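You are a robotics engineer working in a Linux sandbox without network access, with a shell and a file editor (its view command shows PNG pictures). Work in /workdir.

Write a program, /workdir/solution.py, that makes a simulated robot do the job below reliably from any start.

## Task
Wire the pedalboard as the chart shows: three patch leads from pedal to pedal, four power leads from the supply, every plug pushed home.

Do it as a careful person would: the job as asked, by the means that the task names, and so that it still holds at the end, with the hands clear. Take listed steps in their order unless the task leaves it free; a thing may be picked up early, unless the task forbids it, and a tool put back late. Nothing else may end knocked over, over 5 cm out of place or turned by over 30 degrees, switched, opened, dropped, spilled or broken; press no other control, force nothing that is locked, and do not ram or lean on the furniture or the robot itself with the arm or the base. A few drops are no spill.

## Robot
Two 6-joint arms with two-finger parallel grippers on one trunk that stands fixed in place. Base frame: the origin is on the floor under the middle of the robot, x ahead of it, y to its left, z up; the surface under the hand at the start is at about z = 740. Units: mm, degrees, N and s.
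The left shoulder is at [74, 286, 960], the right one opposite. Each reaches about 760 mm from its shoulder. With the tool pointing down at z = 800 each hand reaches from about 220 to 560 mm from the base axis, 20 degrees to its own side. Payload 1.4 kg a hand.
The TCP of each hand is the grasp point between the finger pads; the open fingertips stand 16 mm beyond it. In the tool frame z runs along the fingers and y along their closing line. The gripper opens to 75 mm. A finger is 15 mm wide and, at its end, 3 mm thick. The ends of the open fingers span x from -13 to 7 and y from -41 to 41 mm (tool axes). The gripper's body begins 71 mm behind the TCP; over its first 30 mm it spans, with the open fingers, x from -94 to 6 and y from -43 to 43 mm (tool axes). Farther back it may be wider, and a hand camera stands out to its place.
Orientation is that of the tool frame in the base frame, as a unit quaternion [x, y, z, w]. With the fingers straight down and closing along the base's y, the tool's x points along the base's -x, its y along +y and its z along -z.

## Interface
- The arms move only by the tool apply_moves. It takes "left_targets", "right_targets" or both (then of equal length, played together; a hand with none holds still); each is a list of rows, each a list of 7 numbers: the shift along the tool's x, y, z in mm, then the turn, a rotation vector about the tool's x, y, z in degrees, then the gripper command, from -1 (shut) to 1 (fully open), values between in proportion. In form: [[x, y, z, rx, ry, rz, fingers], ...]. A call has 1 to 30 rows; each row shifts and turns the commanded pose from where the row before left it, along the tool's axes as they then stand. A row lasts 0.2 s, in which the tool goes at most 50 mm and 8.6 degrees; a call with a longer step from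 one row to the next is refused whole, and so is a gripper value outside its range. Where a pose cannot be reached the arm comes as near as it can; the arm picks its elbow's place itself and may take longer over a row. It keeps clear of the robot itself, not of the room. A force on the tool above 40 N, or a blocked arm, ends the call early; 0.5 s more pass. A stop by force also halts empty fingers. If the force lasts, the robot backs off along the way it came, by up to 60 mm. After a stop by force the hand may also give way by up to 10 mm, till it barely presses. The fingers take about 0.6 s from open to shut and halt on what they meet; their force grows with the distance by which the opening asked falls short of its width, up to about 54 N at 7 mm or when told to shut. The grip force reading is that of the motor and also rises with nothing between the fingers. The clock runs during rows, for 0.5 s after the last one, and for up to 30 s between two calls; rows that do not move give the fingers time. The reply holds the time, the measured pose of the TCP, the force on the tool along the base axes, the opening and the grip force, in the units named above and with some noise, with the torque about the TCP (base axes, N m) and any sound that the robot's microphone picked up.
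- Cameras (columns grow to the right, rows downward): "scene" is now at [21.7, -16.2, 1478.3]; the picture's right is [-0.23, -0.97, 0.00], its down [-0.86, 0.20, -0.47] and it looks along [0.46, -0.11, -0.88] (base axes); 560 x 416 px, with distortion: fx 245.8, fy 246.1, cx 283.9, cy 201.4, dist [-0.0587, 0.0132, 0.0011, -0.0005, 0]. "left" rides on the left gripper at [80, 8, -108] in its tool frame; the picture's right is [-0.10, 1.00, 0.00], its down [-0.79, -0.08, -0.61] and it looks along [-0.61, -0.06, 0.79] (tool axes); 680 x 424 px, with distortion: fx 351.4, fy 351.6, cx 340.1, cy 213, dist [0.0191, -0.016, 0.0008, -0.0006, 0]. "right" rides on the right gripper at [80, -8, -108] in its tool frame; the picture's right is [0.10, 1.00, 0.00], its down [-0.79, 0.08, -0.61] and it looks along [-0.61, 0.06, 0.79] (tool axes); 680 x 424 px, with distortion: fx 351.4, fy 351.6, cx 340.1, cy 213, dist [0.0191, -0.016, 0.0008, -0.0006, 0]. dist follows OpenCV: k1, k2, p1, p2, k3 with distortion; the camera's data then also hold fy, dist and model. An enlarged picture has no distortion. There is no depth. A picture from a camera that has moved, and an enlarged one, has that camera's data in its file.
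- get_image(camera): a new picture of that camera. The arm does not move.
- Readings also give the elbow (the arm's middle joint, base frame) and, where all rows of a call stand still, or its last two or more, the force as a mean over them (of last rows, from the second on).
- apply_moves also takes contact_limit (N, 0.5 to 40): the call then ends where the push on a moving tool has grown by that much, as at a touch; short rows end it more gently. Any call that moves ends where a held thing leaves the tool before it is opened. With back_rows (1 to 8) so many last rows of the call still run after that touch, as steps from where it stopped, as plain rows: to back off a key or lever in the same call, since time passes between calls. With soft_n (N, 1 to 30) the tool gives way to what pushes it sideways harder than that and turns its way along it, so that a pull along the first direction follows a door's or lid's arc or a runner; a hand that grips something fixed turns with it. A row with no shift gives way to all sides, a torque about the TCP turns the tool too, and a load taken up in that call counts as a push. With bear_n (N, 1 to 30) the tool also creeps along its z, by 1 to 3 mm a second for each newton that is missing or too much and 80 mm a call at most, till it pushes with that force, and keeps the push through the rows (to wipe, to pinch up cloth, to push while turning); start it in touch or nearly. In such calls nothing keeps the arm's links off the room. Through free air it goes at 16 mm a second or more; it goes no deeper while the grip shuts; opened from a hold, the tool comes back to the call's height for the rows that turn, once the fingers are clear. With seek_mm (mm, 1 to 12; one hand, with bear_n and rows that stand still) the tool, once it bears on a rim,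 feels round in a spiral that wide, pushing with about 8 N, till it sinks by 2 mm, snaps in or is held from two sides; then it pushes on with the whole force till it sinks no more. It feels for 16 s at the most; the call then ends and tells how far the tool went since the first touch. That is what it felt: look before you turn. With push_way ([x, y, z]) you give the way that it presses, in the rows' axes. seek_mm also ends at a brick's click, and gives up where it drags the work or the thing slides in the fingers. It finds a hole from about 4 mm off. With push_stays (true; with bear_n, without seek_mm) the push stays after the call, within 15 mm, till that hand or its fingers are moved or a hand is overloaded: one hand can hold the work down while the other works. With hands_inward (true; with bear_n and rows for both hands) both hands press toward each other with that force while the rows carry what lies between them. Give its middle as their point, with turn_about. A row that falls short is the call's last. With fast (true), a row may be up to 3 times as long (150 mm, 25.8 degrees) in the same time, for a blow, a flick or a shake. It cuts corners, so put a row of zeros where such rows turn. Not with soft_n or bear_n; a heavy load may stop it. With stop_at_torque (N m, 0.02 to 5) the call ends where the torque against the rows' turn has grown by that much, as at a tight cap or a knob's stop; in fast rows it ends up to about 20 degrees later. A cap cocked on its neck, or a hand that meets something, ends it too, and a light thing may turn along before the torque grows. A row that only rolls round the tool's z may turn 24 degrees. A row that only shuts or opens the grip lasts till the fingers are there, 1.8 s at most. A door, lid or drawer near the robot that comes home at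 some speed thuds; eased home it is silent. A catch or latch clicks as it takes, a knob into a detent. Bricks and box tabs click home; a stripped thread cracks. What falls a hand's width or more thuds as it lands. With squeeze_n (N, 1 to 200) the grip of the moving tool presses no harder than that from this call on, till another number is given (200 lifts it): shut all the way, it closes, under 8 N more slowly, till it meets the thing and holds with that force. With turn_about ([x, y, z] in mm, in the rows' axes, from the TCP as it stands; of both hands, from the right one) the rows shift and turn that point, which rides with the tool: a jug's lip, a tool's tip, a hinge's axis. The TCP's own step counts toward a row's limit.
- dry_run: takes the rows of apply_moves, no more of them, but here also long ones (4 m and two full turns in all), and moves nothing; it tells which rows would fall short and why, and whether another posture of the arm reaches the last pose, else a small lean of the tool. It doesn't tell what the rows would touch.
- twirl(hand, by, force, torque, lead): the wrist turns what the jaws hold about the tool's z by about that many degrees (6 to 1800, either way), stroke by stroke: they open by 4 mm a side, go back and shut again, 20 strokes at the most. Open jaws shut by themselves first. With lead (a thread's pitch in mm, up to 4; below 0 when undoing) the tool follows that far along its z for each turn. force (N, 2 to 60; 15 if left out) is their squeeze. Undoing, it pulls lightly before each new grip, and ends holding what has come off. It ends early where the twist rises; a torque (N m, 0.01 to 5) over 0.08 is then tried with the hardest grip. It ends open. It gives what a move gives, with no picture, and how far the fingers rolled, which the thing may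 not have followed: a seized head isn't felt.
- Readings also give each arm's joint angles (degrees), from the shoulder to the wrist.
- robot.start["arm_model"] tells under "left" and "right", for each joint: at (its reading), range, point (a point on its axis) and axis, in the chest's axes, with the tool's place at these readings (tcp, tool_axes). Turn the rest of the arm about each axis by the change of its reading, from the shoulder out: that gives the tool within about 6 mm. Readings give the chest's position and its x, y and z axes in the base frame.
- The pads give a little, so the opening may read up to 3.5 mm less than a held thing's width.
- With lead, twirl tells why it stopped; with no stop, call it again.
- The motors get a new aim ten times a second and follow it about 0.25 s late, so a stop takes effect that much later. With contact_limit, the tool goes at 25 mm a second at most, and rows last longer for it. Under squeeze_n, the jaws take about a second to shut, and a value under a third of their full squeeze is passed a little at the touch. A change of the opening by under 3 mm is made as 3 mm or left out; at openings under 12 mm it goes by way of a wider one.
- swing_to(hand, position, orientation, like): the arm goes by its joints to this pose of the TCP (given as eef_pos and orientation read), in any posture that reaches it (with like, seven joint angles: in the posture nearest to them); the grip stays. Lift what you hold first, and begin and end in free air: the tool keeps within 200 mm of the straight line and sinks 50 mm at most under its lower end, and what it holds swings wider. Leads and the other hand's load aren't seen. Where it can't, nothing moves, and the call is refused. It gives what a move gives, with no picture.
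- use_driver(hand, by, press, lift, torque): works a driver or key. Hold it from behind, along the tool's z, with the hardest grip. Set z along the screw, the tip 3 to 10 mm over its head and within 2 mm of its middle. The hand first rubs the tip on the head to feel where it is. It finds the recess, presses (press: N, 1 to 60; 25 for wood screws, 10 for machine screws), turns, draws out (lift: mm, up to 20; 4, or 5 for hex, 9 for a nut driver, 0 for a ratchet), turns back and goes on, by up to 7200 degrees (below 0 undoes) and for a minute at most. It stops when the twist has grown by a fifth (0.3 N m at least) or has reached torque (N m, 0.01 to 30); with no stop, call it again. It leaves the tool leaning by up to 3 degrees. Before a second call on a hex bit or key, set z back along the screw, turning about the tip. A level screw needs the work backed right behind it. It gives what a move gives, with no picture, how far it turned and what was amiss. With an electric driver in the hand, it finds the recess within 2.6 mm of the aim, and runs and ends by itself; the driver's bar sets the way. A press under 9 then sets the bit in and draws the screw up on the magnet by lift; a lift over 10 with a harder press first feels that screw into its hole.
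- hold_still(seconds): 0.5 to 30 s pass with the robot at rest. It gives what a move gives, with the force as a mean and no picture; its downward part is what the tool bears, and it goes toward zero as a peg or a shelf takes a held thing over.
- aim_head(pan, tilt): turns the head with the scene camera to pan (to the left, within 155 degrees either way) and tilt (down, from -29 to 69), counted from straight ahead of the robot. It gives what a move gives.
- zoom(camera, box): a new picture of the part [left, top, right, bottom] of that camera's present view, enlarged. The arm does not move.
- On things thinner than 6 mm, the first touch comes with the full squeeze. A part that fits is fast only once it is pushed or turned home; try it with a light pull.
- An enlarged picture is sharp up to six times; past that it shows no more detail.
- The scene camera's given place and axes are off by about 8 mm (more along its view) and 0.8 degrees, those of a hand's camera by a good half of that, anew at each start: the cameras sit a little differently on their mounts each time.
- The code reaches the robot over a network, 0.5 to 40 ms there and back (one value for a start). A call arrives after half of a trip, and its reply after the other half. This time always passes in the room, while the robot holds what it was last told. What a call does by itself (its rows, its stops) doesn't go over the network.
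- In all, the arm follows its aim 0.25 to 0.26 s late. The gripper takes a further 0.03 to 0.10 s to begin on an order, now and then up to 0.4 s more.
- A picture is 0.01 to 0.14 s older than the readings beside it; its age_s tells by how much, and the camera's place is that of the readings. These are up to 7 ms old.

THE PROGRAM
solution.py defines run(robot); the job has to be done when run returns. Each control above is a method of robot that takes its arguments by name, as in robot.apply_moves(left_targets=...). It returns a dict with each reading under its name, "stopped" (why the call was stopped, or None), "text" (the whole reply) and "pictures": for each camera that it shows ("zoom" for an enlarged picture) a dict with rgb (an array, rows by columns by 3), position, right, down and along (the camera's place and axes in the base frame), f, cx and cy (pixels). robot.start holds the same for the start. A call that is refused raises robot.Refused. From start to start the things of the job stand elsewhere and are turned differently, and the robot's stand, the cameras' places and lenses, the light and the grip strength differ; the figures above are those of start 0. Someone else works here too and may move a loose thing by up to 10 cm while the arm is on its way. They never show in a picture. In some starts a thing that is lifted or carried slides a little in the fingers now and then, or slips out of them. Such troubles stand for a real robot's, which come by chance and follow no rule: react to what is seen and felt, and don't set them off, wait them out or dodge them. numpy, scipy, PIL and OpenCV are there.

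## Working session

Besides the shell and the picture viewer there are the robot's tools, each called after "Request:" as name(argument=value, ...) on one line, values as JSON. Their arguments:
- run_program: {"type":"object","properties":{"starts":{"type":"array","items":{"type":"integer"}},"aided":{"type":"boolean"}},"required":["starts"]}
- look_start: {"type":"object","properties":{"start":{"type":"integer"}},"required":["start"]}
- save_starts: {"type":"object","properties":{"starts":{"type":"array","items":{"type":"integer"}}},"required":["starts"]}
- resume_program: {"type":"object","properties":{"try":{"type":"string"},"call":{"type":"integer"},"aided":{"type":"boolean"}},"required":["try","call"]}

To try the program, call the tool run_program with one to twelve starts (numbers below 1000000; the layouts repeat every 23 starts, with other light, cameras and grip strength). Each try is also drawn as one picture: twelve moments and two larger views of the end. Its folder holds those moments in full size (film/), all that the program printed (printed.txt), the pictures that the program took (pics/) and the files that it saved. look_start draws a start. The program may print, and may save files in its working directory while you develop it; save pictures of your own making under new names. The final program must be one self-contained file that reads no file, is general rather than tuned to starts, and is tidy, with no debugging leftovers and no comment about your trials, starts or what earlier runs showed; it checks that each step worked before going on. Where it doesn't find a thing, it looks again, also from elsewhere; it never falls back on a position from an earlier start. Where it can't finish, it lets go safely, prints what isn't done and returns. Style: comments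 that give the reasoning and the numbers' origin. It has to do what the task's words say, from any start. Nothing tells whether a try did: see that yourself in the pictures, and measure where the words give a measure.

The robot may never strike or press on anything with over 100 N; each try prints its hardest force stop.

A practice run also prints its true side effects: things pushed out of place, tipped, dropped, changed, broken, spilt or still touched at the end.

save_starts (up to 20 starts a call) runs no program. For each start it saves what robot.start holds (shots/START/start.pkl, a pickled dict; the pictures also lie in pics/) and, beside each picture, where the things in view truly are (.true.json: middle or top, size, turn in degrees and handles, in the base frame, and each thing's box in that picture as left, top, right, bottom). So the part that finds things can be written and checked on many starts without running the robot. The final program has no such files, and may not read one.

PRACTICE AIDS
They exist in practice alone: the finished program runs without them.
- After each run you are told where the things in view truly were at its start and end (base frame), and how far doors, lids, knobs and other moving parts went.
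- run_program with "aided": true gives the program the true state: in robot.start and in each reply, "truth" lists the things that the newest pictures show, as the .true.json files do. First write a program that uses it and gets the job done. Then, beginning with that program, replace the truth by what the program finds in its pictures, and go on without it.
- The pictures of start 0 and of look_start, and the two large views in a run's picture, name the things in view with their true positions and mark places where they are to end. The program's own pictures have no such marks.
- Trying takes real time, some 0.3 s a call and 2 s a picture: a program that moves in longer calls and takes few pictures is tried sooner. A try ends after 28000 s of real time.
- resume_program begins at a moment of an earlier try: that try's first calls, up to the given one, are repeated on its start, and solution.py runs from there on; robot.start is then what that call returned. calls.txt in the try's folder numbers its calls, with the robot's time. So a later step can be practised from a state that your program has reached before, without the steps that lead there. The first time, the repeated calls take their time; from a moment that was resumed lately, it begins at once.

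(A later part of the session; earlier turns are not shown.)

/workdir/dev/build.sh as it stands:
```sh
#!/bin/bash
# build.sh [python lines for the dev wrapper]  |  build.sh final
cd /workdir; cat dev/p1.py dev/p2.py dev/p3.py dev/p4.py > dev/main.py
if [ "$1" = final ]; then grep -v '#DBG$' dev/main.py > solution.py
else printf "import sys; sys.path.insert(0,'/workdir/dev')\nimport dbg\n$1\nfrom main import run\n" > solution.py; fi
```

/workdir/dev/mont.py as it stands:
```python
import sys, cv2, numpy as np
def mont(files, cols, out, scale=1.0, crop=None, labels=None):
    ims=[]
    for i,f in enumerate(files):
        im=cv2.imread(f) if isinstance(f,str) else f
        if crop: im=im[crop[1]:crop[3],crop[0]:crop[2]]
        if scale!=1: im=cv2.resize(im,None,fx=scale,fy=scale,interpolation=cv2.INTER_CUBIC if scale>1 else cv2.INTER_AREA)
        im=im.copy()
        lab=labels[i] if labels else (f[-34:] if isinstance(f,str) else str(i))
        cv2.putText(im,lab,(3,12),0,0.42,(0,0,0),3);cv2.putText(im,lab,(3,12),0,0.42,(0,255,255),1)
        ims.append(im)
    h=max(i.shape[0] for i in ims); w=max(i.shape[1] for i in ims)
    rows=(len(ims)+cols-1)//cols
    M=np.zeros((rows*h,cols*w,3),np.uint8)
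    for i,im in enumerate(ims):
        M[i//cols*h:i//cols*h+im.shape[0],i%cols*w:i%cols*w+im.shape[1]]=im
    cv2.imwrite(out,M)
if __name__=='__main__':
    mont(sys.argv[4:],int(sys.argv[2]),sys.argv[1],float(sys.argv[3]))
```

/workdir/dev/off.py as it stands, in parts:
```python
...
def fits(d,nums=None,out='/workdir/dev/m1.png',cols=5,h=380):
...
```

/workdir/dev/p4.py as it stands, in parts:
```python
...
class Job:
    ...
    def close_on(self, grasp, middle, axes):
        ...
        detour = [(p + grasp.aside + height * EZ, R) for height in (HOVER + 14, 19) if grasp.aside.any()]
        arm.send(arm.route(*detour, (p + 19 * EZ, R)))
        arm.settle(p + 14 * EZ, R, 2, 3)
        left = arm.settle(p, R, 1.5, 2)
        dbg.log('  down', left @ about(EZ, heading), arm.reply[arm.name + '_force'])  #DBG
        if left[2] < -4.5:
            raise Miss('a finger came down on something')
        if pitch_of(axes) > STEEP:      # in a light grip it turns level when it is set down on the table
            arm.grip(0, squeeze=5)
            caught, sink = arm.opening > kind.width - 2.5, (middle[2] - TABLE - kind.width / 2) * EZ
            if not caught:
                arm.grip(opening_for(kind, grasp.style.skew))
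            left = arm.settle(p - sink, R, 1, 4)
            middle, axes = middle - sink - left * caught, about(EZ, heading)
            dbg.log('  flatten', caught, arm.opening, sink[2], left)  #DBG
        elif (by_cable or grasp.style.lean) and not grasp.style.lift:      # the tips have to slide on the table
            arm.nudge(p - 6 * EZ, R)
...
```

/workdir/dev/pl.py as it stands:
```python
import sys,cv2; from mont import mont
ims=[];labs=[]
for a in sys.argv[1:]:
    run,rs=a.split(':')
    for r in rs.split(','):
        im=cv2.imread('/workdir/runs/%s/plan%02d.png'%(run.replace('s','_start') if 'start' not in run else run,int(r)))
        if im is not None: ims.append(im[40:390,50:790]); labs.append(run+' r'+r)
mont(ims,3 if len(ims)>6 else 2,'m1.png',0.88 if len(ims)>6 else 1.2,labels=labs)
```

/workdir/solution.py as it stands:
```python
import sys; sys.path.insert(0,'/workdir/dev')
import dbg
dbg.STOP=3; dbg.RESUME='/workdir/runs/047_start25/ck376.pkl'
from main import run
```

Request:
resume_program(try="047_start25", call=376)

```text
start 25: the program ran to its end; ended at 718 s after 120 calls; force stops 0; side effects: none; picture: runs/048_start25/film.png
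truly, at the start (base frame, mm): orange patch lead middle [235.0, 128.0, 743.0]; orange patch plug middle [204.0, 226.0, 746.0], turned -142.0 degrees; orange patch plug middle [266.0, 30.0, 746.0], turned -142.0 degrees; orange patch lead middle [234.0, -231.0, 747.0]; orange patch plug middle [257.0, -131.0, 746.0], turned 168.0 degrees; orange patch plug middle [218.0, -333.0, 747.0], turned -14.0 degrees; blue patch lead middle [237.0, -167.0, 743.0]; blue patch plug middle [217.0, 12.0, 746.0], turned -156.0 degrees; blue patch plug middle [256.0, -346.0, 746.0], turned -158.0 degrees; black power lead middle [347.0, -5.0, 742.0]; black power plug middle [327.0, 146.0, 745.0], turned -163.0 degrees; black power plug middle [366.0, -156.0, 745.0], turned -165.0 degrees; white power lead middle [330.0, -181.0, 742.0]; white power plug middle [328.0, -72.0, 745.0], turned -166.0 degrees; white power plug middle [333.0, -290.0, 745.0], turned -167.0 degrees; white power lead middle [371.0, 137.0, 742.0]
truly, at the end (base frame, mm): orange patch lead middle [334.0, 136.0, 776.0]; orange patch plug middle [398.0, 109.0, 781.0], turned 88.0 degrees; orange patch plug middle [399.0, 154.0, 781.0], turned -104.0 degrees; orange patch lead middle [330.0, -247.0, 776.0]; orange patch plug middle [395.0, -226.0, 781.0], turned 88.0 degrees; orange patch plug middle [394.0, -271.0, 781.0], turned 90.0 degrees; blue patch lead middle [312.0, -47.0, 770.0]; blue patch plug middle [398.0, 48.0, 781.0], turned -79.0 degrees; blue patch plug middle [395.0, -164.0, 781.0], turned -91.0 degrees; black power lead middle [347.0, -5.0, 742.0]; black power plug middle [327.0, 146.0, 745.0], turned -163.0 degrees; black power plug middle [366.0, -156.0, 745.0], turned -165.0 degrees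; white power lead middle [335.0, -128.0, 778.0]; white power plug middle [388.0, -195.0, 781.0], turned 47.0 degrees; white power plug middle [389.0, -73.0, 781.0], turned 71.0 degrees; white power lead middle [340.0, 17.0, 784.0]
Stopped: debug stop
Not done: DRIVE 9V, supply 1, supply 4, REVERB 9V
calls 496 real 1372
```

```bash
cd /workdir/dev; grep -vE "settle|<d|look|^    F|step -|    or|lags|slid" /workdir/runs/048_start25/log.txt | cut -c1-170; python pl.py 048s25:1,2,3
```

```text
== round 1 call 376 t 0 real 1036.91
 lead white DELAY 9V 3 (([-72.0 -12.0] 65 1.16))
 lead white None 7 (([-31.0 305.0] 89 1.19) ([-29.0 87.0] -88 1.12))
 lead black None 13 (([-32.0 -97.0] -81 1.02) ([-74.0 203.0] 101 0.85))
 lead black None 17 (([-33.0 -305.0] -88 1.11) ([-36.0 -1.0] 90 0.96))
 step 0.92 white [-71.7 -11.5] 65.45 right (0.00 0.00 30.00 0.00) [10.0 0.0] supply 3 
  near ()
  hover [-1.6 2.2 3.0] z 7.36 (18.00 34.47) [-5.8 16.8 -3.9] 2.01
  hover [1.5 0.4 -1.4] z 7.02 (34.00 34.20) [-8.7 0.2 -0.4] 2.01
  down [-0.9 -0.0 -0.4] (-0.70 0.70 1.70)
  flatten True 9.20 9.02 [-0.0 0.1 -0.7]
  grip 9.20 [1.1 -0.0 -8.3]
  hold [1.3 1.6 0.9] [1.4 16.9 -0.2] 2.30 at [10.1 1.6 -11.2] 9.20
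  target [0.1 0.0 -0.2]
  hold [-4.6 -0.8 1.0] [-0.8 1.6 1.2] 2.66 at [5.6 0.8 -8.7] 9.20
  mark 402
  ! (heard: snap)
  pushed -14.97 True 10.50 9.03
== round 2 call 411 t 602.80 real 1125.13
 lead white None 7 (([-31.0 305.0] 89 1.19) ([-29.0 87.0] -88 1.11))
 lead black None 14 (([-32.0 -97.0] -82 1.03) ([-74.0 203.0] 95 0.84))
 lead black None 27 (([-33.0 -305.0] -88 1.11) ([-36.0 -32.0] 69 0.84))
 step 10.73 white [-30.6 305.0] 89.43 left (-16.00 0.00 30.00 0.00) [0.0 0.0] PHASE 9V (0 [-80.0 108.7] [-147.8 106.1] -99.24)
  near (([-1.3 4.3] -1.00 1.13))
  hover [-0.7 -1.2 -0.7] z -0.67 (-0.00 -0.52) [0.8 -0.5 1.2] 2.01
  down [-0.3 0.4 -1.3] (-0.80 0.20 4.40)
  grip 8.80 [0.6 0.3 1.2]
  hold [-0.1 0.6 1.1] [0.7 0.6 -0.4] 1.94 at [9.3 0.6 -12.1] 8.80
  target [0.4 0.5 -0.5]
  hold [0.5 -0.3 0.6] [0.4 -1.1 -0.4] 1.95 at [10.1 0.2 -11.6] 8.80
  mark 444
  brace -48.00 50.00 5.00 0.00 give 0.31 apart 101.85 q [29.4 44.8 78.0 49.7 88.8 -17.8] 0.31
  ! (heard: snap)
  pushed 137.46 True 10.50 8.79
== round 3 call 456 t 665.90 real 1257.88
 lead white PHASE 9V 7 (([-136.0 121.0] -57 1.18))
 lead black None 15 (([-32.0 -97.0] -81 1.02) ([-74.0 204.0] 100 0.89))
 lead black None 28 (([-33.0 -305.0] -88 1.11) ([-36.0 -33.0] 69 0.83))
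 step 1.53 white [-136.3 121.5] -56.58 left (0.00 0.00 30.00 0.00) [0.0 0.0] supply 2 
  near (([1.9 -4.4] -0.10 1.13))
  hover [-0.8 0.4 0.2] z 0.19 (-0.00 0.53) [5.2 0.5 0.4] 2.14
  down [0.8 -0.4 0.3] (-1.00 2.10 5.90)
  grip 9.00 [-0.9 0.4 -0.3]
  hold [-0.0 0.6 0.4] [0.6 3.0 -0.1] 1.77 at [11.0 0.6 -11.4] 9.00
  target [0.2 0.1 -0.0]
  hold [-3.6 -0.1 0.9] [2.9 -2.3 -0.2] 2.48 at [7.5 0.5 -10.3] 9.00
  mark 480
  brace -48.00 10.00 15.00 40.00 give 0.64 apart 77.52 q [11.0 35.8 106.0 14.8 52.6 16.4] 1.75
  ! (heard: snap)
  pushed 15.12 True 10.50 9.79
== round 4 call 493 t 715.20 real 1370.32
END calls 496 t 718.20 real 1371.87 cpu 13.63
```

```bash
cd /workdir/dev; python - <<'E'
from off import *
fits('048_start25',cols=5,h=380)
E
awk '/^== round/{rd=$3} rd==1' /workdir/runs/048_start25/log.txt | grep -A22 "^  near" | cut -c1-120
```

```text
  near ()
   <d002>
   <d003>
  hover [-1.6 2.2 3.0] z 7.36 (18.00 34.47) [-5.8 16.8 -3.9] 2.01
   <d004>
  hover [1.5 0.4 -1.4] z 7.02 (34.00 34.20) [-8.7 0.2 -0.4] 2.01
     settle [-2.6 -1.1 -6.2] [-0.1 0.1 -0.2]
     settle [0.9 0.4 0.5] [-0.1 0.1 0.1]
     settle [0.9 0.4 -13.5] [-0.1 0.1 0.1]
     settle [-0.5 -0.7 -0.4] [-0.1 0.1 0.1]
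  down [-0.9 -0.0 -0.4] (-0.70 0.70 1.70)
     settle [0.2 0.2 -8.5] [-0.0 0.2 -0.1]
     settle [-0.2 -0.1 -6.6] [-0.1 0.2 -0.1]
     settle [-0.5 0.0 -3.5] [-0.0 0.3 -0.1]
     settle [-0.0 0.1 -0.7] [-0.1 -0.1 0.1]
  flatten True 9.20 9.02 [-0.0 0.1 -0.7]
  grip 9.20 [1.1 -0.0 -8.3]
  lags (2)
  lags (2)
   <d005>
  hold [1.3 1.6 0.9] [1.4 16.9 -0.2] 2.30 at [10.1 1.6 -11.2] 9.20
  lags (2 1)
  look right 22 [-0.2 -0.3 0.1] [0.1 -0.0 0.1] res [-0.2 -0.3 0.1] 1
```

View /workdir/dev/m1.png

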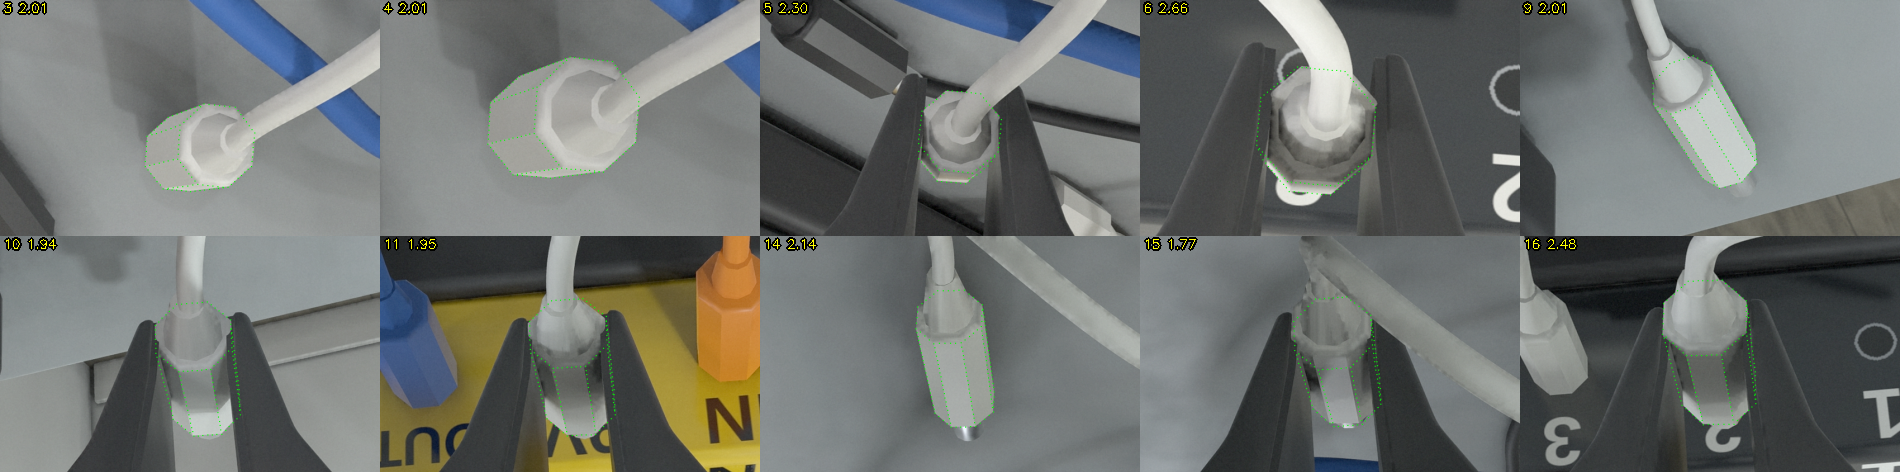

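```bash
cd /workdir/dev; sed -i 's/arm.grip(0, squeeze=5)/arm.grip(0, squeeze=2)/' p4.py; ./build.sh "dbg.STOP=36"
```

```text
(no output)
```

Request:
run_program(starts=[31,32,37,38,40,41,44,48,57,58,62,65])

```text
start 31: the program ran to its end; ended at 1097 s after 708 calls; force stops 1, the hardest at 40 N; side effects: none; picture: runs/049_start31/film.png
truly, at the start (base frame, mm): orange patch lead middle [364.0, 240.0, 743.0]; orange patch plug middle [352.0, 343.0, 746.0], turned -152.0 degrees; orange patch plug middle [377.0, 138.0, 746.0], turned -152.0 degrees; orange patch lead middle [380.0, -82.0, 743.0]; orange patch plug middle [382.0, 21.0, 746.0], turned -160.0 degrees; orange patch plug middle [378.0, -185.0, 746.0], turned -160.0 degrees; blue patch lead middle [290.0, 70.0, 743.0]; blue patch plug middle [298.0, 250.0, 746.0], turned -165.0 degrees; blue patch plug middle [281.0, -109.0, 746.0], turned -164.0 degrees; black power lead middle [436.0, 136.0, 742.0]; black power plug middle [391.0, 282.0, 745.0], turned -153.0 degrees; black power plug middle [479.0, -10.0, 745.0], turned -80.0 degrees; white power lead middle [492.0, -50.0, 746.0]; white power plug middle [493.0, 59.0, 745.0], turned -162.0 degrees; white power plug middle [489.0, -159.0, 745.0], turned 4.0 degrees; white power lead middle [501.0, 269.0, 742.0]
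truly, at the end (base frame, mm): orange patch lead middle [487.0, 286.0, 776.0]; orange patch plug middle [552.0, 303.0, 781.0], turned 72.0 degrees; orange patch plug middle [551.0, 259.0, 781.0], turned -101.0 degrees; orange patch lead middle [488.0, -91.0, 774.0]; orange patch plug middle [552.0, -77.0, 781.0], turned -87.0 degrees; orange patch plug middle [552.0, -121.0, 781.0], turned 100.0 degrees; blue patch lead middle [468.0, 101.0, 767.0]; blue patch plug middle [552.0, 197.0, 781.0], turned -72.0 degrees; blue patch plug middle [552.0, -15.0, 781.0], turned 121.0 degrees; black power lead middle [478.0, 243.0, 773.0]; black power plug middle [544.0, 334.0, 781.0], turned -20.0 degrees; black power plug middle [543.0, 136.0, 781.0], turned -92.0 degrees; white power lead middle [492.0, 174.0, 776.0]; white power plug middle [544.0, 228.0, 781.0], turned -79.0 degrees; white power plug middle [544.0, 106.0, 781.0], turned -91.0 degrees; white power lead middle [493.0, 23.0, 779.0]
All seven leads are in.
calls 708 real 2143

start 32: the program ran to its end; ended at 1096 s after 745 calls; force stops 0; side effects: none; picture: runs/049_start32/film.png
truly, at the start (base frame, mm): orange patch lead middle [326.0, 320.0, 743.0]; orange patch plug middle [296.0, 418.0, 746.0], turned -142.0 degrees; orange patch plug middle [357.0, 222.0, 746.0], turned -142.0 degrees; orange patch lead middle [331.0, -57.0, 743.0]; orange patch plug middle [347.0, 45.0, 746.0], turned -168.0 degrees; orange patch plug middle [315.0, -158.0, 746.0], turned -168.0 degrees; blue patch lead middle [284.0, 149.0, 743.0]; blue patch plug middle [280.0, 328.0, 746.0], turned -161.0 degrees; blue patch plug middle [288.0, -31.0, 746.0], turned -160.0 degrees; black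 power lead middle [376.0, 268.0, 742.0]; black power plug middle [379.0, 420.0, 745.0], turned -171.0 degrees; black power plug middle [373.0, 116.0, 745.0], turned -171.0 degrees; white power lead middle [394.0, -58.0, 742.0]; white power plug middle [392.0, 51.0, 745.0], turned -165.0 degrees; white power plug middle [397.0, -167.0, 745.0], turned -167.0 degrees; white power lead middle [436.0, 215.0, 742.0]
truly, at the end (base frame, mm): orange patch lead middle [454.0, 311.0, 776.0]; orange patch plug middle [517.0, 322.0, 781.0], turned -90.0 degrees; orange patch plug middle [517.0, 278.0, 781.0], turned 108.0 degrees; orange patch lead middle [455.0, -73.0, 774.0]; orange patch plug middle [518.0, -58.0, 781.0], turned -89.0 degrees; orange patch plug middle [520.0, -102.0, 781.0], turned 100.0 degrees; blue patch lead middle [434.0, 118.0, 765.0]; blue patch plug middle [518.0, 216.0, 781.0], turned -44.0 degrees; blue patch plug middle [519.0, 4.0, 781.0], turned 134.0 degrees; black power lead middle [446.0, -30.0, 782.0]; black power plug middle [511.0, 65.0, 781.0], turned -176.0 degrees; black power plug middle [511.0, -132.0, 782.0], turned -93.0 degrees; white power lead middle [458.0, 40.0, 774.0]; white power plug middle [512.0, -27.0, 781.0], turned 47.0 degrees; white power plug middle [511.0, 95.0, 781.0], turned -56.0 degrees; white power lead middle [458.0, 194.0, 778.0]
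Once more, for out of the right arm's reach
All seven leads are in.
calls 745 real 2193

start 37: the program ran to its end; ended at 1191 s after 778 calls; force stops 0; side effects: none; picture: runs/049_start37/film.png
truly, at the start (base frame, mm): orange patch lead middle [350.0, 329.0, 743.0]; orange patch plug middle [357.0, 432.0, 746.0], turned -163.0 degrees; orange patch plug middle [343.0, 226.0, 746.0], turned -163.0 degrees; orange patch lead middle [373.0, -1.0, 743.0]; orange patch plug middle [376.0, 102.0, 746.0], turned -161.0 degrees; orange patch plug middle [370.0, -104.0, 746.0], turned -161.0 degrees; blue patch lead middle [299.0, 128.0, 743.0]; blue patch plug middle [293.0, 308.0, 746.0], turned -160.0 degrees; blue patch plug middle [305.0, -52.0, 746.0], turned -159.0 degrees; black power lead middle [428.0, 290.0, 742.0]; black power plug middle [433.0, 442.0, 745.0], turned -172.0 degrees; black power plug middle [423.0, 138.0, 745.0], turned -171.0 degrees; white power lead middle [411.0, -64.0, 742.0]; white power plug middle [411.0, 45.0, 745.0], turned -167.0 degrees; white power plug middle [411.0, -173.0, 745.0], turned -168.0 degrees; white power lead middle [467.0, 332.0, 742.0]
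truly, at the end (base frame, mm): orange patch lead middle [484.0, 310.0, 775.0]; orange patch plug middle [549.0, 319.0, 781.0], turned -84.0 degrees; orange patch plug middle [546.0, 274.0, 781.0], turned 94.0 degrees; orange patch lead middle [455.0, -69.0, 774.0]; orange patch plug middle [520.0, -60.0, 781.0], turned -92.0 degrees; orange patch plug middle [516.0, -104.0, 781.0], turned 102.0 degrees; blue patch lead middle [450.0, 123.0, 766.0]; blue patch plug middle [541.0, 213.0, 781.0], turned -70.0 degrees; blue patch plug middle [525.0, 1.0, 781.0], turned 115.0 degrees; black power lead middle [450.0, -22.0, 776.0]; black power plug middle [522.0, 63.0, 781.0], turned 60.0 degrees; white power lead middle [467.0, 42.0, 776.0]; white power plug middle [515.0, -29.0, 781.0], turned -47.0 degrees; white power plug middle [524.0, 93.0, 781.0], turned -137.0 degrees; white power lead middle [480.0, 195.0, 776.0]; white power plug middle [536.0, 244.0, 781.0], turned -72.0 degrees
All seven leads are in.
calls 778 real 2355

start 38: the program ran to its end; ended at 1094 s after 745 calls; force stops 0; side effects: none; picture: runs/049_start38/film.png
truly, at the start (base frame, mm): orange patch lead middle [371.0, 220.0, 743.0]; orange patch plug middle [359.0, 323.0, 746.0], turned -152.0 degrees; orange patch plug middle [383.0, 118.0, 746.0], turned -153.0 degrees; orange patch lead middle [370.0, -129.0, 743.0]; orange patch plug middle [368.0, -26.0, 746.0], turned -158.0 degrees; orange patch plug middle [372.0, -232.0, 746.0], turned -158.0 degrees; blue patch lead middle [296.0, -37.0, 743.0]; blue patch plug middle [307.0, 142.0, 746.0], turned -165.0 degrees; blue patch plug middle [286.0, -217.0, 746.0], turned -165.0 degrees; black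 power lead middle [402.0, 159.0, 742.0]; black power plug middle [399.0, 311.0, 745.0], turned -169.0 degrees; black power plug middle [406.0, 6.0, 745.0], turned -168.0 degrees; white power lead middle [420.0, -201.0, 742.0]; white power plug middle [421.0, -92.0, 745.0], turned -167.0 degrees; white power plug middle [420.0, -310.0, 745.0], turned -168.0 degrees; white power lead middle [463.0, 230.0, 742.0]
truly, at the end (base frame, mm): orange patch lead middle [440.0, 203.0, 775.0]; orange patch plug middle [501.0, 224.0, 781.0], turned -84.0 degrees; orange patch plug middle [506.0, 180.0, 781.0], turned -106.0 degrees; orange patch lead middle [482.0, -174.0, 774.0]; orange patch plug middle [544.0, -154.0, 781.0], turned -77.0 degrees; orange patch plug middle [549.0, -198.0, 781.0], turned 107.0 degrees; blue patch lead middle [441.0, 13.0, 766.0]; blue patch plug middle [513.0, 118.0, 781.0], turned -63.0 degrees; blue patch plug middle [537.0, -92.0, 781.0], turned -145.0 degrees; black power lead middle [436.0, 156.0, 770.0]; black power plug middle [491.0, 254.0, 781.0], turned 17.0 degrees; black power plug middle [512.0, 57.0, 781.0], turned -103.0 degrees; white power lead middle [473.0, -64.0, 776.0]; white power plug middle [519.0, -3.0, 781.0], turned -83.0 degrees; white power plug middle [533.0, -124.0, 781.0], turned -94.0 degrees; white power lead middle [456.0, 89.0, 776.0]
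All seven leads are in.
calls 745 real 2229

start 40: the program ran to its end; ended at 1088 s after 712 calls; force stops 0; side effects: none; picture: runs/049_start40/film.png
truly, at the start (base frame, mm): orange patch lead middle [329.0, 265.0, 743.0]; orange patch plug middle [311.0, 367.0, 746.0], turned -149.0 degrees; orange patch plug middle [346.0, 164.0, 746.0], turned -150.0 degrees; orange patch lead middle [332.0, -108.0, 743.0]; orange patch plug middle [353.0, -7.0, 746.0], turned -170.0 degrees; orange patch plug middle [311.0, -209.0, 746.0], turned -171.0 degrees; blue patch lead middle [304.0, 61.0, 743.0]; blue patch plug middle [304.0, 241.0, 746.0], turned -162.0 degrees; blue patch plug middle [304.0, -119.0, 746.0], turned -161.0 degrees; black power lead middle [476.0, 149.0, 742.0]; black power plug middle [483.0, 301.0, 745.0], turned -173.0 degrees; black power plug middle [469.0, -3.0, 745.0], turned -172.0 degrees; white power lead middle [395.0, -25.0, 742.0]; white power plug middle [364.0, 80.0, 745.0], turned -150.0 degrees; white power plug middle [426.0, -129.0, 745.0], turned -152.0 degrees; white power lead middle [415.0, 281.0, 742.0]
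truly, at the end (base frame, mm): orange patch lead middle [480.0, 230.0, 776.0]; orange patch plug middle [546.0, 244.0, 781.0], turned 70.0 degrees; orange patch plug middle [544.0, 200.0, 781.0], turned -92.0 degrees; orange patch lead middle [465.0, -147.0, 774.0]; orange patch plug middle [529.0, -135.0, 781.0], turned 54.0 degrees; orange patch plug middle [528.0, -179.0, 781.0], turned 98.0 degrees; blue patch lead middle [453.0, 44.0, 766.0]; blue patch plug middle [541.0, 138.0, 781.0], turned 10.0 degrees; blue patch plug middle [532.0, -73.0, 781.0], turned 108.0 degrees; black power lead middle [470.0, 186.0, 770.0]; black power plug middle [531.0, 78.0, 781.0], turned 86.0 degrees; black power plug middle [540.0, 275.0, 781.0], turned 90.0 degrees; white power lead middle [473.0, -35.0, 774.0]; white power plug middle [523.0, -104.0, 781.0], turned 40.0 degrees; white power plug middle [528.0, 18.0, 781.0], turned 89.0 degrees; white power lead middle [480.0, 119.0, 780.0]
Once more, for stopped in row 2 (right hand): the held thing left the tool; the commanded pose is now the measured one
All seven leads are in.
calls 712 real 2159

start 41: the program ran to its end; ended at 1129 s after 760 calls; force stops 0; side effects: none; picture: runs/049_start41/film.png
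truly, at the start (base frame, mm): orange patch lead middle [291.0, 219.0, 743.0]; orange patch plug middle [301.0, 321.0, 746.0], turned -165.0 degrees; orange patch plug middle [280.0, 116.0, 746.0], turned -165.0 degrees; orange patch lead middle [325.0, -130.0, 743.0]; orange patch plug middle [328.0, -27.0, 746.0], turned -161.0 degrees; orange patch plug middle [322.0, -233.0, 746.0], turned -161.0 degrees; blue patch lead middle [234.0, 126.0, 743.0]; blue patch plug middle [231.0, 306.0, 746.0], turned -161.0 degrees; blue patch plug middle [238.0, -54.0, 746.0], turned -160.0 degrees; black power lead middle [405.0, 115.0, 742.0]; black power plug middle [372.0, 262.0, 745.0], turned -156.0 degrees; black power plug middle [448.0, -32.0, 745.0], turned -155.0 degrees; white power lead middle [310.0, -55.0, 742.0]; white power plug middle [342.0, 49.0, 745.0], turned 176.0 degrees; white power plug middle [278.0, -159.0, 745.0], turned 175.0 degrees; white power lead middle [442.0, 209.0, 742.0]
truly, at the end (base frame, mm): orange patch lead middle [439.0, 184.0, 775.0]; orange patch plug middle [502.0, 202.0, 781.0], turned 81.0 degrees; orange patch plug middle [504.0, 158.0, 781.0], turned -90.0 degrees; orange patch lead middle [455.0, -195.0, 774.0]; orange patch plug middle [518.0, -178.0, 781.0], turned 75.0 degrees; orange patch plug middle [520.0, -222.0, 781.0], turned 102.0 degrees; blue patch lead middle [426.0, -5.0, 767.0]; blue patch plug middle [507.0, 96.0, 781.0], turned 50.0 degrees; blue patch plug middle [516.0, -116.0, 781.0], turned 122.0 degrees; black power lead middle [433.0, 139.0, 772.0]; black power plug middle [494.0, 232.0, 781.0], turned -115.0 degrees; black power plug middle [502.0, 35.0, 781.0], turned -83.0 degrees; white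 power lead middle [454.0, -82.0, 775.0]; white power plug middle [509.0, -147.0, 781.0], turned -26.0 degrees; white power plug middle [505.0, -25.0, 781.0], turned 95.0 degrees; white power lead middle [448.0, 69.0, 779.0]
Once more, for the fingers closed at 0.0 mm, not on the plug alone
Once more, for the fingers closed at 0.0 mm, not on the plug alone
All seven leads are in.
calls 760 real 2288

start 44: the program ran to its end; ended at 1077 s after 693 calls; force stops 0; side effects: none; picture: runs/049_start44/film.png
truly, at the start (base frame, mm): orange patch lead middle [418.0, 115.0, 743.0]; orange patch plug middle [416.0, 218.0, 746.0], turned -158.0 degrees; orange patch plug middle [420.0, 12.0, 746.0], turned -158.0 degrees; orange patch lead middle [410.0, -218.0, 743.0]; orange patch plug middle [427.0, -116.0, 746.0], turned -169.0 degrees; orange patch plug middle [393.0, -319.0, 746.0], turned -169.0 degrees; blue patch lead middle [354.0, 91.0, 743.0]; blue patch plug middle [372.0, 270.0, 746.0], turned -168.0 degrees; blue patch plug middle [336.0, -88.0, 746.0], turned -167.0 degrees; black power lead middle [460.0, 135.0, 742.0]; black power plug middle [450.0, 287.0, 745.0], turned -166.0 degrees; black power plug middle [471.0, -17.0, 745.0], turned -166.0 degrees; white power lead middle [455.0, -233.0, 742.0]; white power plug middle [464.0, -125.0, 745.0], turned -172.0 degrees; white power plug middle [445.0, -342.0, 745.0], turned -173.0 degrees; white power lead middle [500.0, 160.0, 742.0]
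truly, at the end (base frame, mm): orange patch lead middle [481.0, 188.0, 775.0]; orange patch plug middle [545.0, 203.0, 781.0], turned 69.0 degrees; orange patch plug middle [545.0, 159.0, 781.0], turned -90.0 degrees; orange patch lead middle [478.0, -193.0, 775.0]; orange patch plug middle [542.0, -177.0, 781.0], turned 76.0 degrees; orange patch plug middle [542.0, -221.0, 781.0], turned -110.0 degrees; blue patch lead middle [460.0, 2.0, 766.0]; blue patch plug middle [545.0, 97.0, 781.0], turned -65.0 degrees; blue patch plug middle [543.0, -115.0, 781.0], turned -93.0 degrees; black power lead middle [472.0, 142.0, 772.0]; black power plug middle [536.0, 36.0, 781.0], turned 152.0 degrees; black power plug middle [538.0, 234.0, 781.0], turned 86.0 degrees; white power lead middle [483.0, -78.0, 775.0]; white power plug middle [536.0, -24.0, 781.0], turned -90.0 degrees; white power plug middle [535.0, -146.0, 781.0], turned -106.0 degrees; white power lead middle [485.0, 75.0, 776.0]
All seven leads are in.
calls 693 real 2221

start 48: the program ran to its end; ended at 1184 s after 771 calls; force stops 1, the hardest at 40 N; side effects: none; picture: runs/049_start48/film.png
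truly, at the start (base frame, mm): orange patch lead middle [235.0, 128.0, 743.0]; orange patch plug middle [204.0, 226.0, 746.0], turned -142.0 degrees; orange patch plug middle [266.0, 30.0, 746.0], turned -142.0 degrees; orange patch lead middle [234.0, -231.0, 747.0]; orange patch plug middle [257.0, -131.0, 746.0], turned 168.0 degrees; orange patch plug middle [218.0, -333.0, 747.0], turned -14.0 degrees; blue patch lead middle [237.0, -167.0, 743.0]; blue patch plug middle [217.0, 12.0, 746.0], turned -156.0 degrees; blue patch plug middle [256.0, -346.0, 746.0], turned -158.0 degrees; black power lead middle [347.0, -5.0, 742.0]; black power plug middle [327.0, 146.0, 745.0], turned -163.0 degrees; black power plug middle [366.0, -156.0, 745.0], turned -165.0 degrees; white power lead middle [330.0, -181.0, 742.0]; white power plug middle [328.0, -72.0, 745.0], turned -166.0 degrees; white power plug middle [333.0, -290.0, 745.0], turned -167.0 degrees; white power lead middle [371.0, 137.0, 742.0]
truly, at the end (base frame, mm): orange patch lead middle [339.0, 141.0, 766.0]; orange patch plug middle [399.0, 154.0, 781.0], turned -90.0 degrees; orange patch plug middle [398.0, 109.0, 781.0], turned 90.0 degrees; orange patch lead middle [330.0, -243.0, 775.0]; orange patch plug middle [395.0, -226.0, 781.0], turned 86.0 degrees; orange patch plug middle [394.0, -270.0, 781.0], turned 90.0 degrees; blue patch lead middle [313.0, -48.0, 767.0]; blue patch plug middle [398.0, 48.0, 781.0], turned -79.0 degrees; blue patch plug middle [395.0, -164.0, 781.0], turned -162.0 degrees; black power lead middle [328.0, 96.0, 772.0]; black power plug middle [392.0, 185.0, 781.0], turned -15.0 degrees; black power plug middle [390.0, -13.0, 781.0], turned -89.0 degrees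; white power lead middle [335.0, -129.0, 774.0]; white power plug middle [388.0, -195.0, 781.0], turned 74.0 degrees; white power plug middle [389.0, -73.0, 781.0], turned 90.0 degrees; white power lead middle [339.0, 18.0, 784.0]
All seven leads are in.
calls 771 real 2423

start 57: the program ran to its end; ended at 1381 s after 926 calls; force stops 1, the hardest at 40 N; side effects: none; picture: runs/049_start57/film.png
truly, at the start (base frame, mm): orange patch lead middle [364.0, 171.0, 745.0]; orange patch plug middle [336.0, 270.0, 746.0], turned 8.0 degrees; orange patch plug middle [394.0, 72.0, 747.0], turned -123.0 degrees; orange patch lead middle [360.0, -116.0, 743.0]; orange patch plug middle [352.0, -14.0, 746.0], turned -155.0 degrees; orange patch plug middle [367.0, -219.0, 746.0], turned -155.0 degrees; blue patch lead middle [294.0, -38.0, 743.0]; blue patch plug middle [295.0, 141.0, 746.0], turned -162.0 degrees; blue patch plug middle [293.0, -218.0, 746.0], turned -162.0 degrees; black power lead middle [395.0, 96.0, 742.0]; black power plug middle [403.0, 247.0, 745.0], turned -173.0 degrees; black power plug middle [386.0, -56.0, 745.0], turned -175.0 degrees; white power lead middle [402.0, -240.0, 742.0]; white power plug middle [411.0, -131.0, 745.0], turned -172.0 degrees; white power plug middle [393.0, -348.0, 745.0], turned -173.0 degrees; white power lead middle [491.0, 179.0, 742.0]
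truly, at the end (base frame, mm): orange patch lead middle [448.0, 111.0, 777.0]; orange patch plug middle [507.0, 129.0, 781.0], turned 96.0 degrees; orange patch plug middle [515.0, 86.0, 781.0], turned 105.0 degrees; orange patch lead middle [507.0, -269.0, 775.0]; orange patch plug middle [568.0, -246.0, 781.0], turned -59.0 degrees; orange patch plug middle [575.0, -289.0, 781.0], turned 111.0 degrees; blue patch lead middle [477.0, -77.0, 769.0]; blue patch plug middle [523.0, 24.0, 781.0], turned -58.0 degrees; blue patch plug middle [558.0, -185.0, 781.0], turned 116.0 degrees; black power lead middle [450.0, 60.0, 767.0]; black power plug middle [527.0, -37.0, 781.0], turned 98.0 degrees; black power plug middle [495.0, 159.0, 781.0], turned -82.0 degrees; white power lead middle [493.0, -159.0, 774.0]; white power plug middle [556.0, -216.0, 781.0], turned 42.0 degrees; white power plug middle [536.0, -96.0, 781.0], turned 100.0 degrees; white power lead middle [472.0, -18.0, 766.0]
Once more, for a finger came down on something
Once more, for a finger came down on something
Once more, for a finger came down on something
Once more, for a finger came down on something
Once more, for a finger came down on something
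Once more, for a finger came down on something
Once more, for stopped in row 1 (left hand): the force on the tool passed its limit at 40 N (the readings are from after the stop); the commanded pose is now the measured one
Once more, for the right arm fell short
All seven leads are in.
calls 926 real 2752

start 58: the program ran to its end; ended at 1208 s after 799 calls; force stops 0; side effects: none; picture: runs/049_start58/film.png
truly, at the start (base frame, mm): orange patch lead middle [268.0, 303.0, 743.0]; orange patch plug middle [257.0, 405.0, 746.0], turned -153.0 degrees; orange patch plug middle [279.0, 200.0, 746.0], turned -153.0 degrees; orange patch lead middle [261.0, -47.0, 743.0]; orange patch plug middle [280.0, 54.0, 746.0], turned -170.0 degrees; orange patch plug middle [242.0, -148.0, 746.0], turned -170.0 degrees; blue patch lead middle [218.0, 216.0, 743.0]; blue patch plug middle [216.0, 396.0, 746.0], turned -161.0 degrees; blue patch plug middle [220.0, 36.0, 746.0], turned -161.0 degrees; black power lead middle [324.0, 257.0, 742.0]; black power plug middle [316.0, 409.0, 745.0], turned -167.0 degrees; black power plug middle [336.0, 105.0, 745.0], turned -166.0 degrees; white power lead middle [324.0, -60.0, 742.0]; white power plug middle [324.0, 50.0, 745.0], turned -167.0 degrees; white power plug middle [324.0, -168.0, 745.0], turned -168.0 degrees; white power lead middle [356.0, 329.0, 742.0]
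truly, at the end (base frame, mm): orange patch lead middle [349.0, -33.0, 775.0]; orange patch plug middle [414.0, -23.0, 781.0], turned -92.0 degrees; orange patch plug middle [411.0, -68.0, 781.0], turned 95.0 degrees; orange patch lead middle [370.0, 346.0, 775.0]; orange patch plug middle [432.0, 312.0, 781.0], turned -76.0 degrees; orange patch plug middle [435.0, 356.0, 781.0], turned 86.0 degrees; blue patch lead middle [340.0, 159.0, 766.0]; blue patch plug middle [429.0, 250.0, 781.0], turned -91.0 degrees; blue patch plug middle [417.0, 38.0, 781.0], turned -97.0 degrees; black power lead middle [359.0, 299.0, 770.0]; black power plug middle [418.0, 190.0, 781.0], turned 70.0 degrees; black power plug middle [429.0, 387.0, 781.0], turned 89.0 degrees; white power lead middle [357.0, 73.0, 776.0]; white power plug middle [408.0, 8.0, 781.0], turned -87.0 degrees; white power plug middle [415.0, 129.0, 781.0], turned 89.0 degrees; white power lead middle [369.0, 231.0, 776.0]
left arm: it found no way there; nothing moved
Once more, for the left arm fell short
Once more, for the fingers closed at 0.0 mm, not on the plug alone
Once more, for the fingers closed at 0.0 mm, not on the plug alone
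All seven leads are in.
calls 799 real 2356

start 62: the program ran to its end; ended at 1132 s after 763 calls; force stops 1, the hardest at 40 N; side effects: none; picture: runs/049_start62/film.png
truly, at the start (base frame, mm): orange patch lead middle [241.0, 179.0, 743.0]; orange patch plug middle [234.0, 282.0, 746.0], turned -155.0 degrees; orange patch plug middle [248.0, 76.0, 746.0], turned -156.0 degrees; orange patch lead middle [265.0, -208.0, 743.0]; orange patch plug middle [263.0, -105.0, 746.0], turned -158.0 degrees; orange patch plug middle [266.0, -311.0, 746.0], turned -158.0 degrees; blue patch lead middle [217.0, -63.0, 743.0]; blue patch plug middle [208.0, 117.0, 746.0], turned -159.0 degrees; blue patch plug middle [226.0, -242.0, 746.0], turned -158.0 degrees; black power lead middle [302.0, 143.0, 742.0]; black power plug middle [275.0, 293.0, 745.0], turned -160.0 degrees; black power plug middle [328.0, -7.0, 745.0], turned -160.0 degrees; white power lead middle [329.0, -243.0, 742.0]; white power plug middle [323.0, -134.0, 745.0], turned -164.0 degrees; white power plug middle [335.0, -352.0, 745.0], turned -165.0 degrees; white power lead middle [360.0, 185.0, 742.0]
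truly, at the end (base frame, mm): orange patch lead middle [350.0, 171.0, 775.0]; orange patch plug middle [412.0, 193.0, 781.0], turned 75.0 degrees; orange patch plug middle [417.0, 149.0, 781.0], turned -88.0 degrees; orange patch lead middle [384.0, -206.0, 774.0]; orange patch plug middle [445.0, -185.0, 781.0], turned -83.0 degrees; orange patch plug middle [451.0, -229.0, 781.0], turned 106.0 degrees; blue patch lead middle [347.0, -16.0, 766.0]; blue patch plug middle [422.0, 88.0, 781.0], turned -83.0 degrees; blue patch plug middle [442.0, -123.0, 781.0], turned -87.0 degrees; black power lead middle [347.0, 128.0, 772.0]; black power plug middle [402.0, 223.0, 781.0], turned 177.0 degrees; black power plug middle [420.0, 26.0, 782.0], turned -77.0 degrees; white power lead middle [378.0, -94.0, 776.0]; white power plug middle [426.0, -34.0, 781.0], turned -84.0 degrees; white power plug middle [437.0, -155.0, 781.0], turned 153.0 degrees; white power lead middle [366.0, 57.0, 780.0]
Once more, for stopped in row 1 (left hand): the force on the tool passed its limit at 40 N (the readings are from after the stop); the commanded pose is now the measured one
All seven leads are in.
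calls 763 real 2160

start 65: the program ran to its end; ended at 1113 s after 741 calls; force stops 0; side effects: none; picture: runs/049_start65/film.png
truly, at the start (base frame, mm): orange patch lead middle [315.0, 174.0, 743.0]; orange patch plug middle [314.0, 277.0, 746.0], turned -158.0 degrees; orange patch plug middle [317.0, 71.0, 746.0], turned -158.0 degrees; orange patch lead middle [294.0, -169.0, 743.0]; orange patch plug middle [314.0, -68.0, 746.0], turned -170.0 degrees; orange patch plug middle [275.0, -270.0, 746.0], turned -170.0 degrees; blue patch lead middle [248.0, 14.0, 743.0]; blue patch plug middle [250.0, 194.0, 746.0], turned -163.0 degrees; blue patch plug middle [245.0, -165.0, 746.0], turned -162.0 degrees; black power lead middle [358.0, 193.0, 742.0]; black power plug middle [344.0, 345.0, 745.0], turned -165.0 degrees; black power plug middle [372.0, 42.0, 745.0], turned -165.0 degrees; white power lead middle [367.0, -122.0, 742.0]; white power plug middle [370.0, -13.0, 745.0], turned -169.0 degrees; white power plug middle [363.0, -231.0, 745.0], turned -170.0 degrees; white power lead middle [404.0, 218.0, 742.0]
truly, at the end (base frame, mm): orange patch lead middle [413.0, 242.0, 776.0]; orange patch plug middle [479.0, 254.0, 781.0], turned 68.0 degrees; orange patch plug middle [476.0, 210.0, 781.0], turned -94.0 degrees; orange patch lead middle [388.0, -134.0, 775.0]; orange patch plug middle [452.0, -125.0, 781.0], turned -94.0 degrees; orange patch plug middle [449.0, -169.0, 781.0], turned 103.0 degrees; blue patch lead middle [386.0, 63.0, 767.0]; blue patch plug middle [472.0, 148.0, 781.0], turned -74.0 degrees; blue patch plug middle [457.0, -63.0, 781.0], turned 146.0 degrees; black power lead middle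 [402.0, 198.0, 771.0]; black power plug middle [460.0, 88.0, 781.0], turned 73.0 degrees; black power plug middle [474.0, 285.0, 781.0], turned 88.0 degrees; white power lead middle [400.0, -23.0, 773.0]; white power plug middle [456.0, 28.0, 781.0], turned -97.0 degrees; white power plug middle [447.0, -94.0, 781.0], turned 161.0 degrees; white power lead middle [411.0, 130.0, 777.0]
Once more, for the left arm fell short
Once more, for its cable has caught on something
All seven leads are in.
calls 741 real 2208
```

```bash
cd /workdir/dev; ls; wc -l p1.py p2.py p3.py p4.py; cat build.sh; cat sum.sh; ls ../runs | tail -20
```

```text
__pycache__
arm.py
ba1.pkl
ba1.py
build.sh
cal1.pkl
cal1.py
cal2.pkl
cal2.py
cal3.py
cal4.py
dbg.py
e1.py
ed.py
edge.py
fc.py
find.py
frame.pkl
hv.py
kin.py
lab.py
lay.pkl
lib.py
m1.png
m2.png
main.py
mont.py
off.py
ortho.py
p1.bak
p1.py
p1.v2
p2.bak
p2.py
p2.v2
p3.bak
p3.py
p3.v2
p4.bak
p4.py
p4.v2
pl.py
rec.py
sc.py
sum.sh
t1.py
t10.py
t11.py
t12.py
t13.py
t14.py
t15.py
t16.py
t2.py
t3.py
t4.py
t5.py
t6.py
t7.py
t8.py
t9.py
trk.py
x1.py
x2.py
x3.py
x4.py
x5.py
x6.py
x7.py
x8.py
   536 p1.py
   322 p2.py
   363 p3.py
   623 p4.py
  1844 total
#!/bin/bash
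# build.sh [python lines for the dev wrapper]  |  build.sh final
cd /workdir; cat dev/p1.py dev/p2.py dev/p3.py dev/p4.py > dev/main.py
if [ "$1" = final ]; then grep -v '#DBG$' dev/main.py > solution.py
else printf "import sys; sys.path.insert(0,'/workdir/dev')\nimport dbg\n$1\nfrom main import run\n" > solution.py; fi
#!/bin/bash
# one line per round
for d in "$@"; do echo "## $d"; awk '
/^== round/ {if(l)print l; l=sprintf("r%s c%s",$3,$5); n=0}
/^ step/ {s=$0; sub(/^ step /,"",s); gsub(/\.[0-9]+/,"",s); sub(/ \([0-9]+ \[.*/,"",s); sub(/ \[0 0\]/,"",s); sub(/ \(0 0 30 0\)/,"",s); sub(/None.*/,"LAY",s); l=l" "s}
/  mark/ {n++}
/pushed/ {l=l sprintf(" | %s%s %sN d%.0f",(n>1? n"x ":""),($3=="True"?"ok":"NO"),int($4),$5)}
/stops so far/ {l=l (/40 N \(the/?" F!":" b")}
/out of reach,/ {l=l" R!"}
/caught/ {l=l" CAUGHT"}
/^  seat/ {g=$0; sub(/^[^]]*\] \[/,"",g); split(g,a," "); l=l" g"a[1]}
/^MISS/ {l=l" "substr($0,1,70)}
/^END/ {print l; print $0}' /workdir/runs/$d/log.txt; done
047_start34
047_start35
047_start36
047_start39
047_start42
047_start43
047_start45
048_start25
049_start31
049_start32
049_start37
049_start38
049_start40
049_start41
049_start44
049_start48
049_start57
049_start58
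049_start62
049_start65
```

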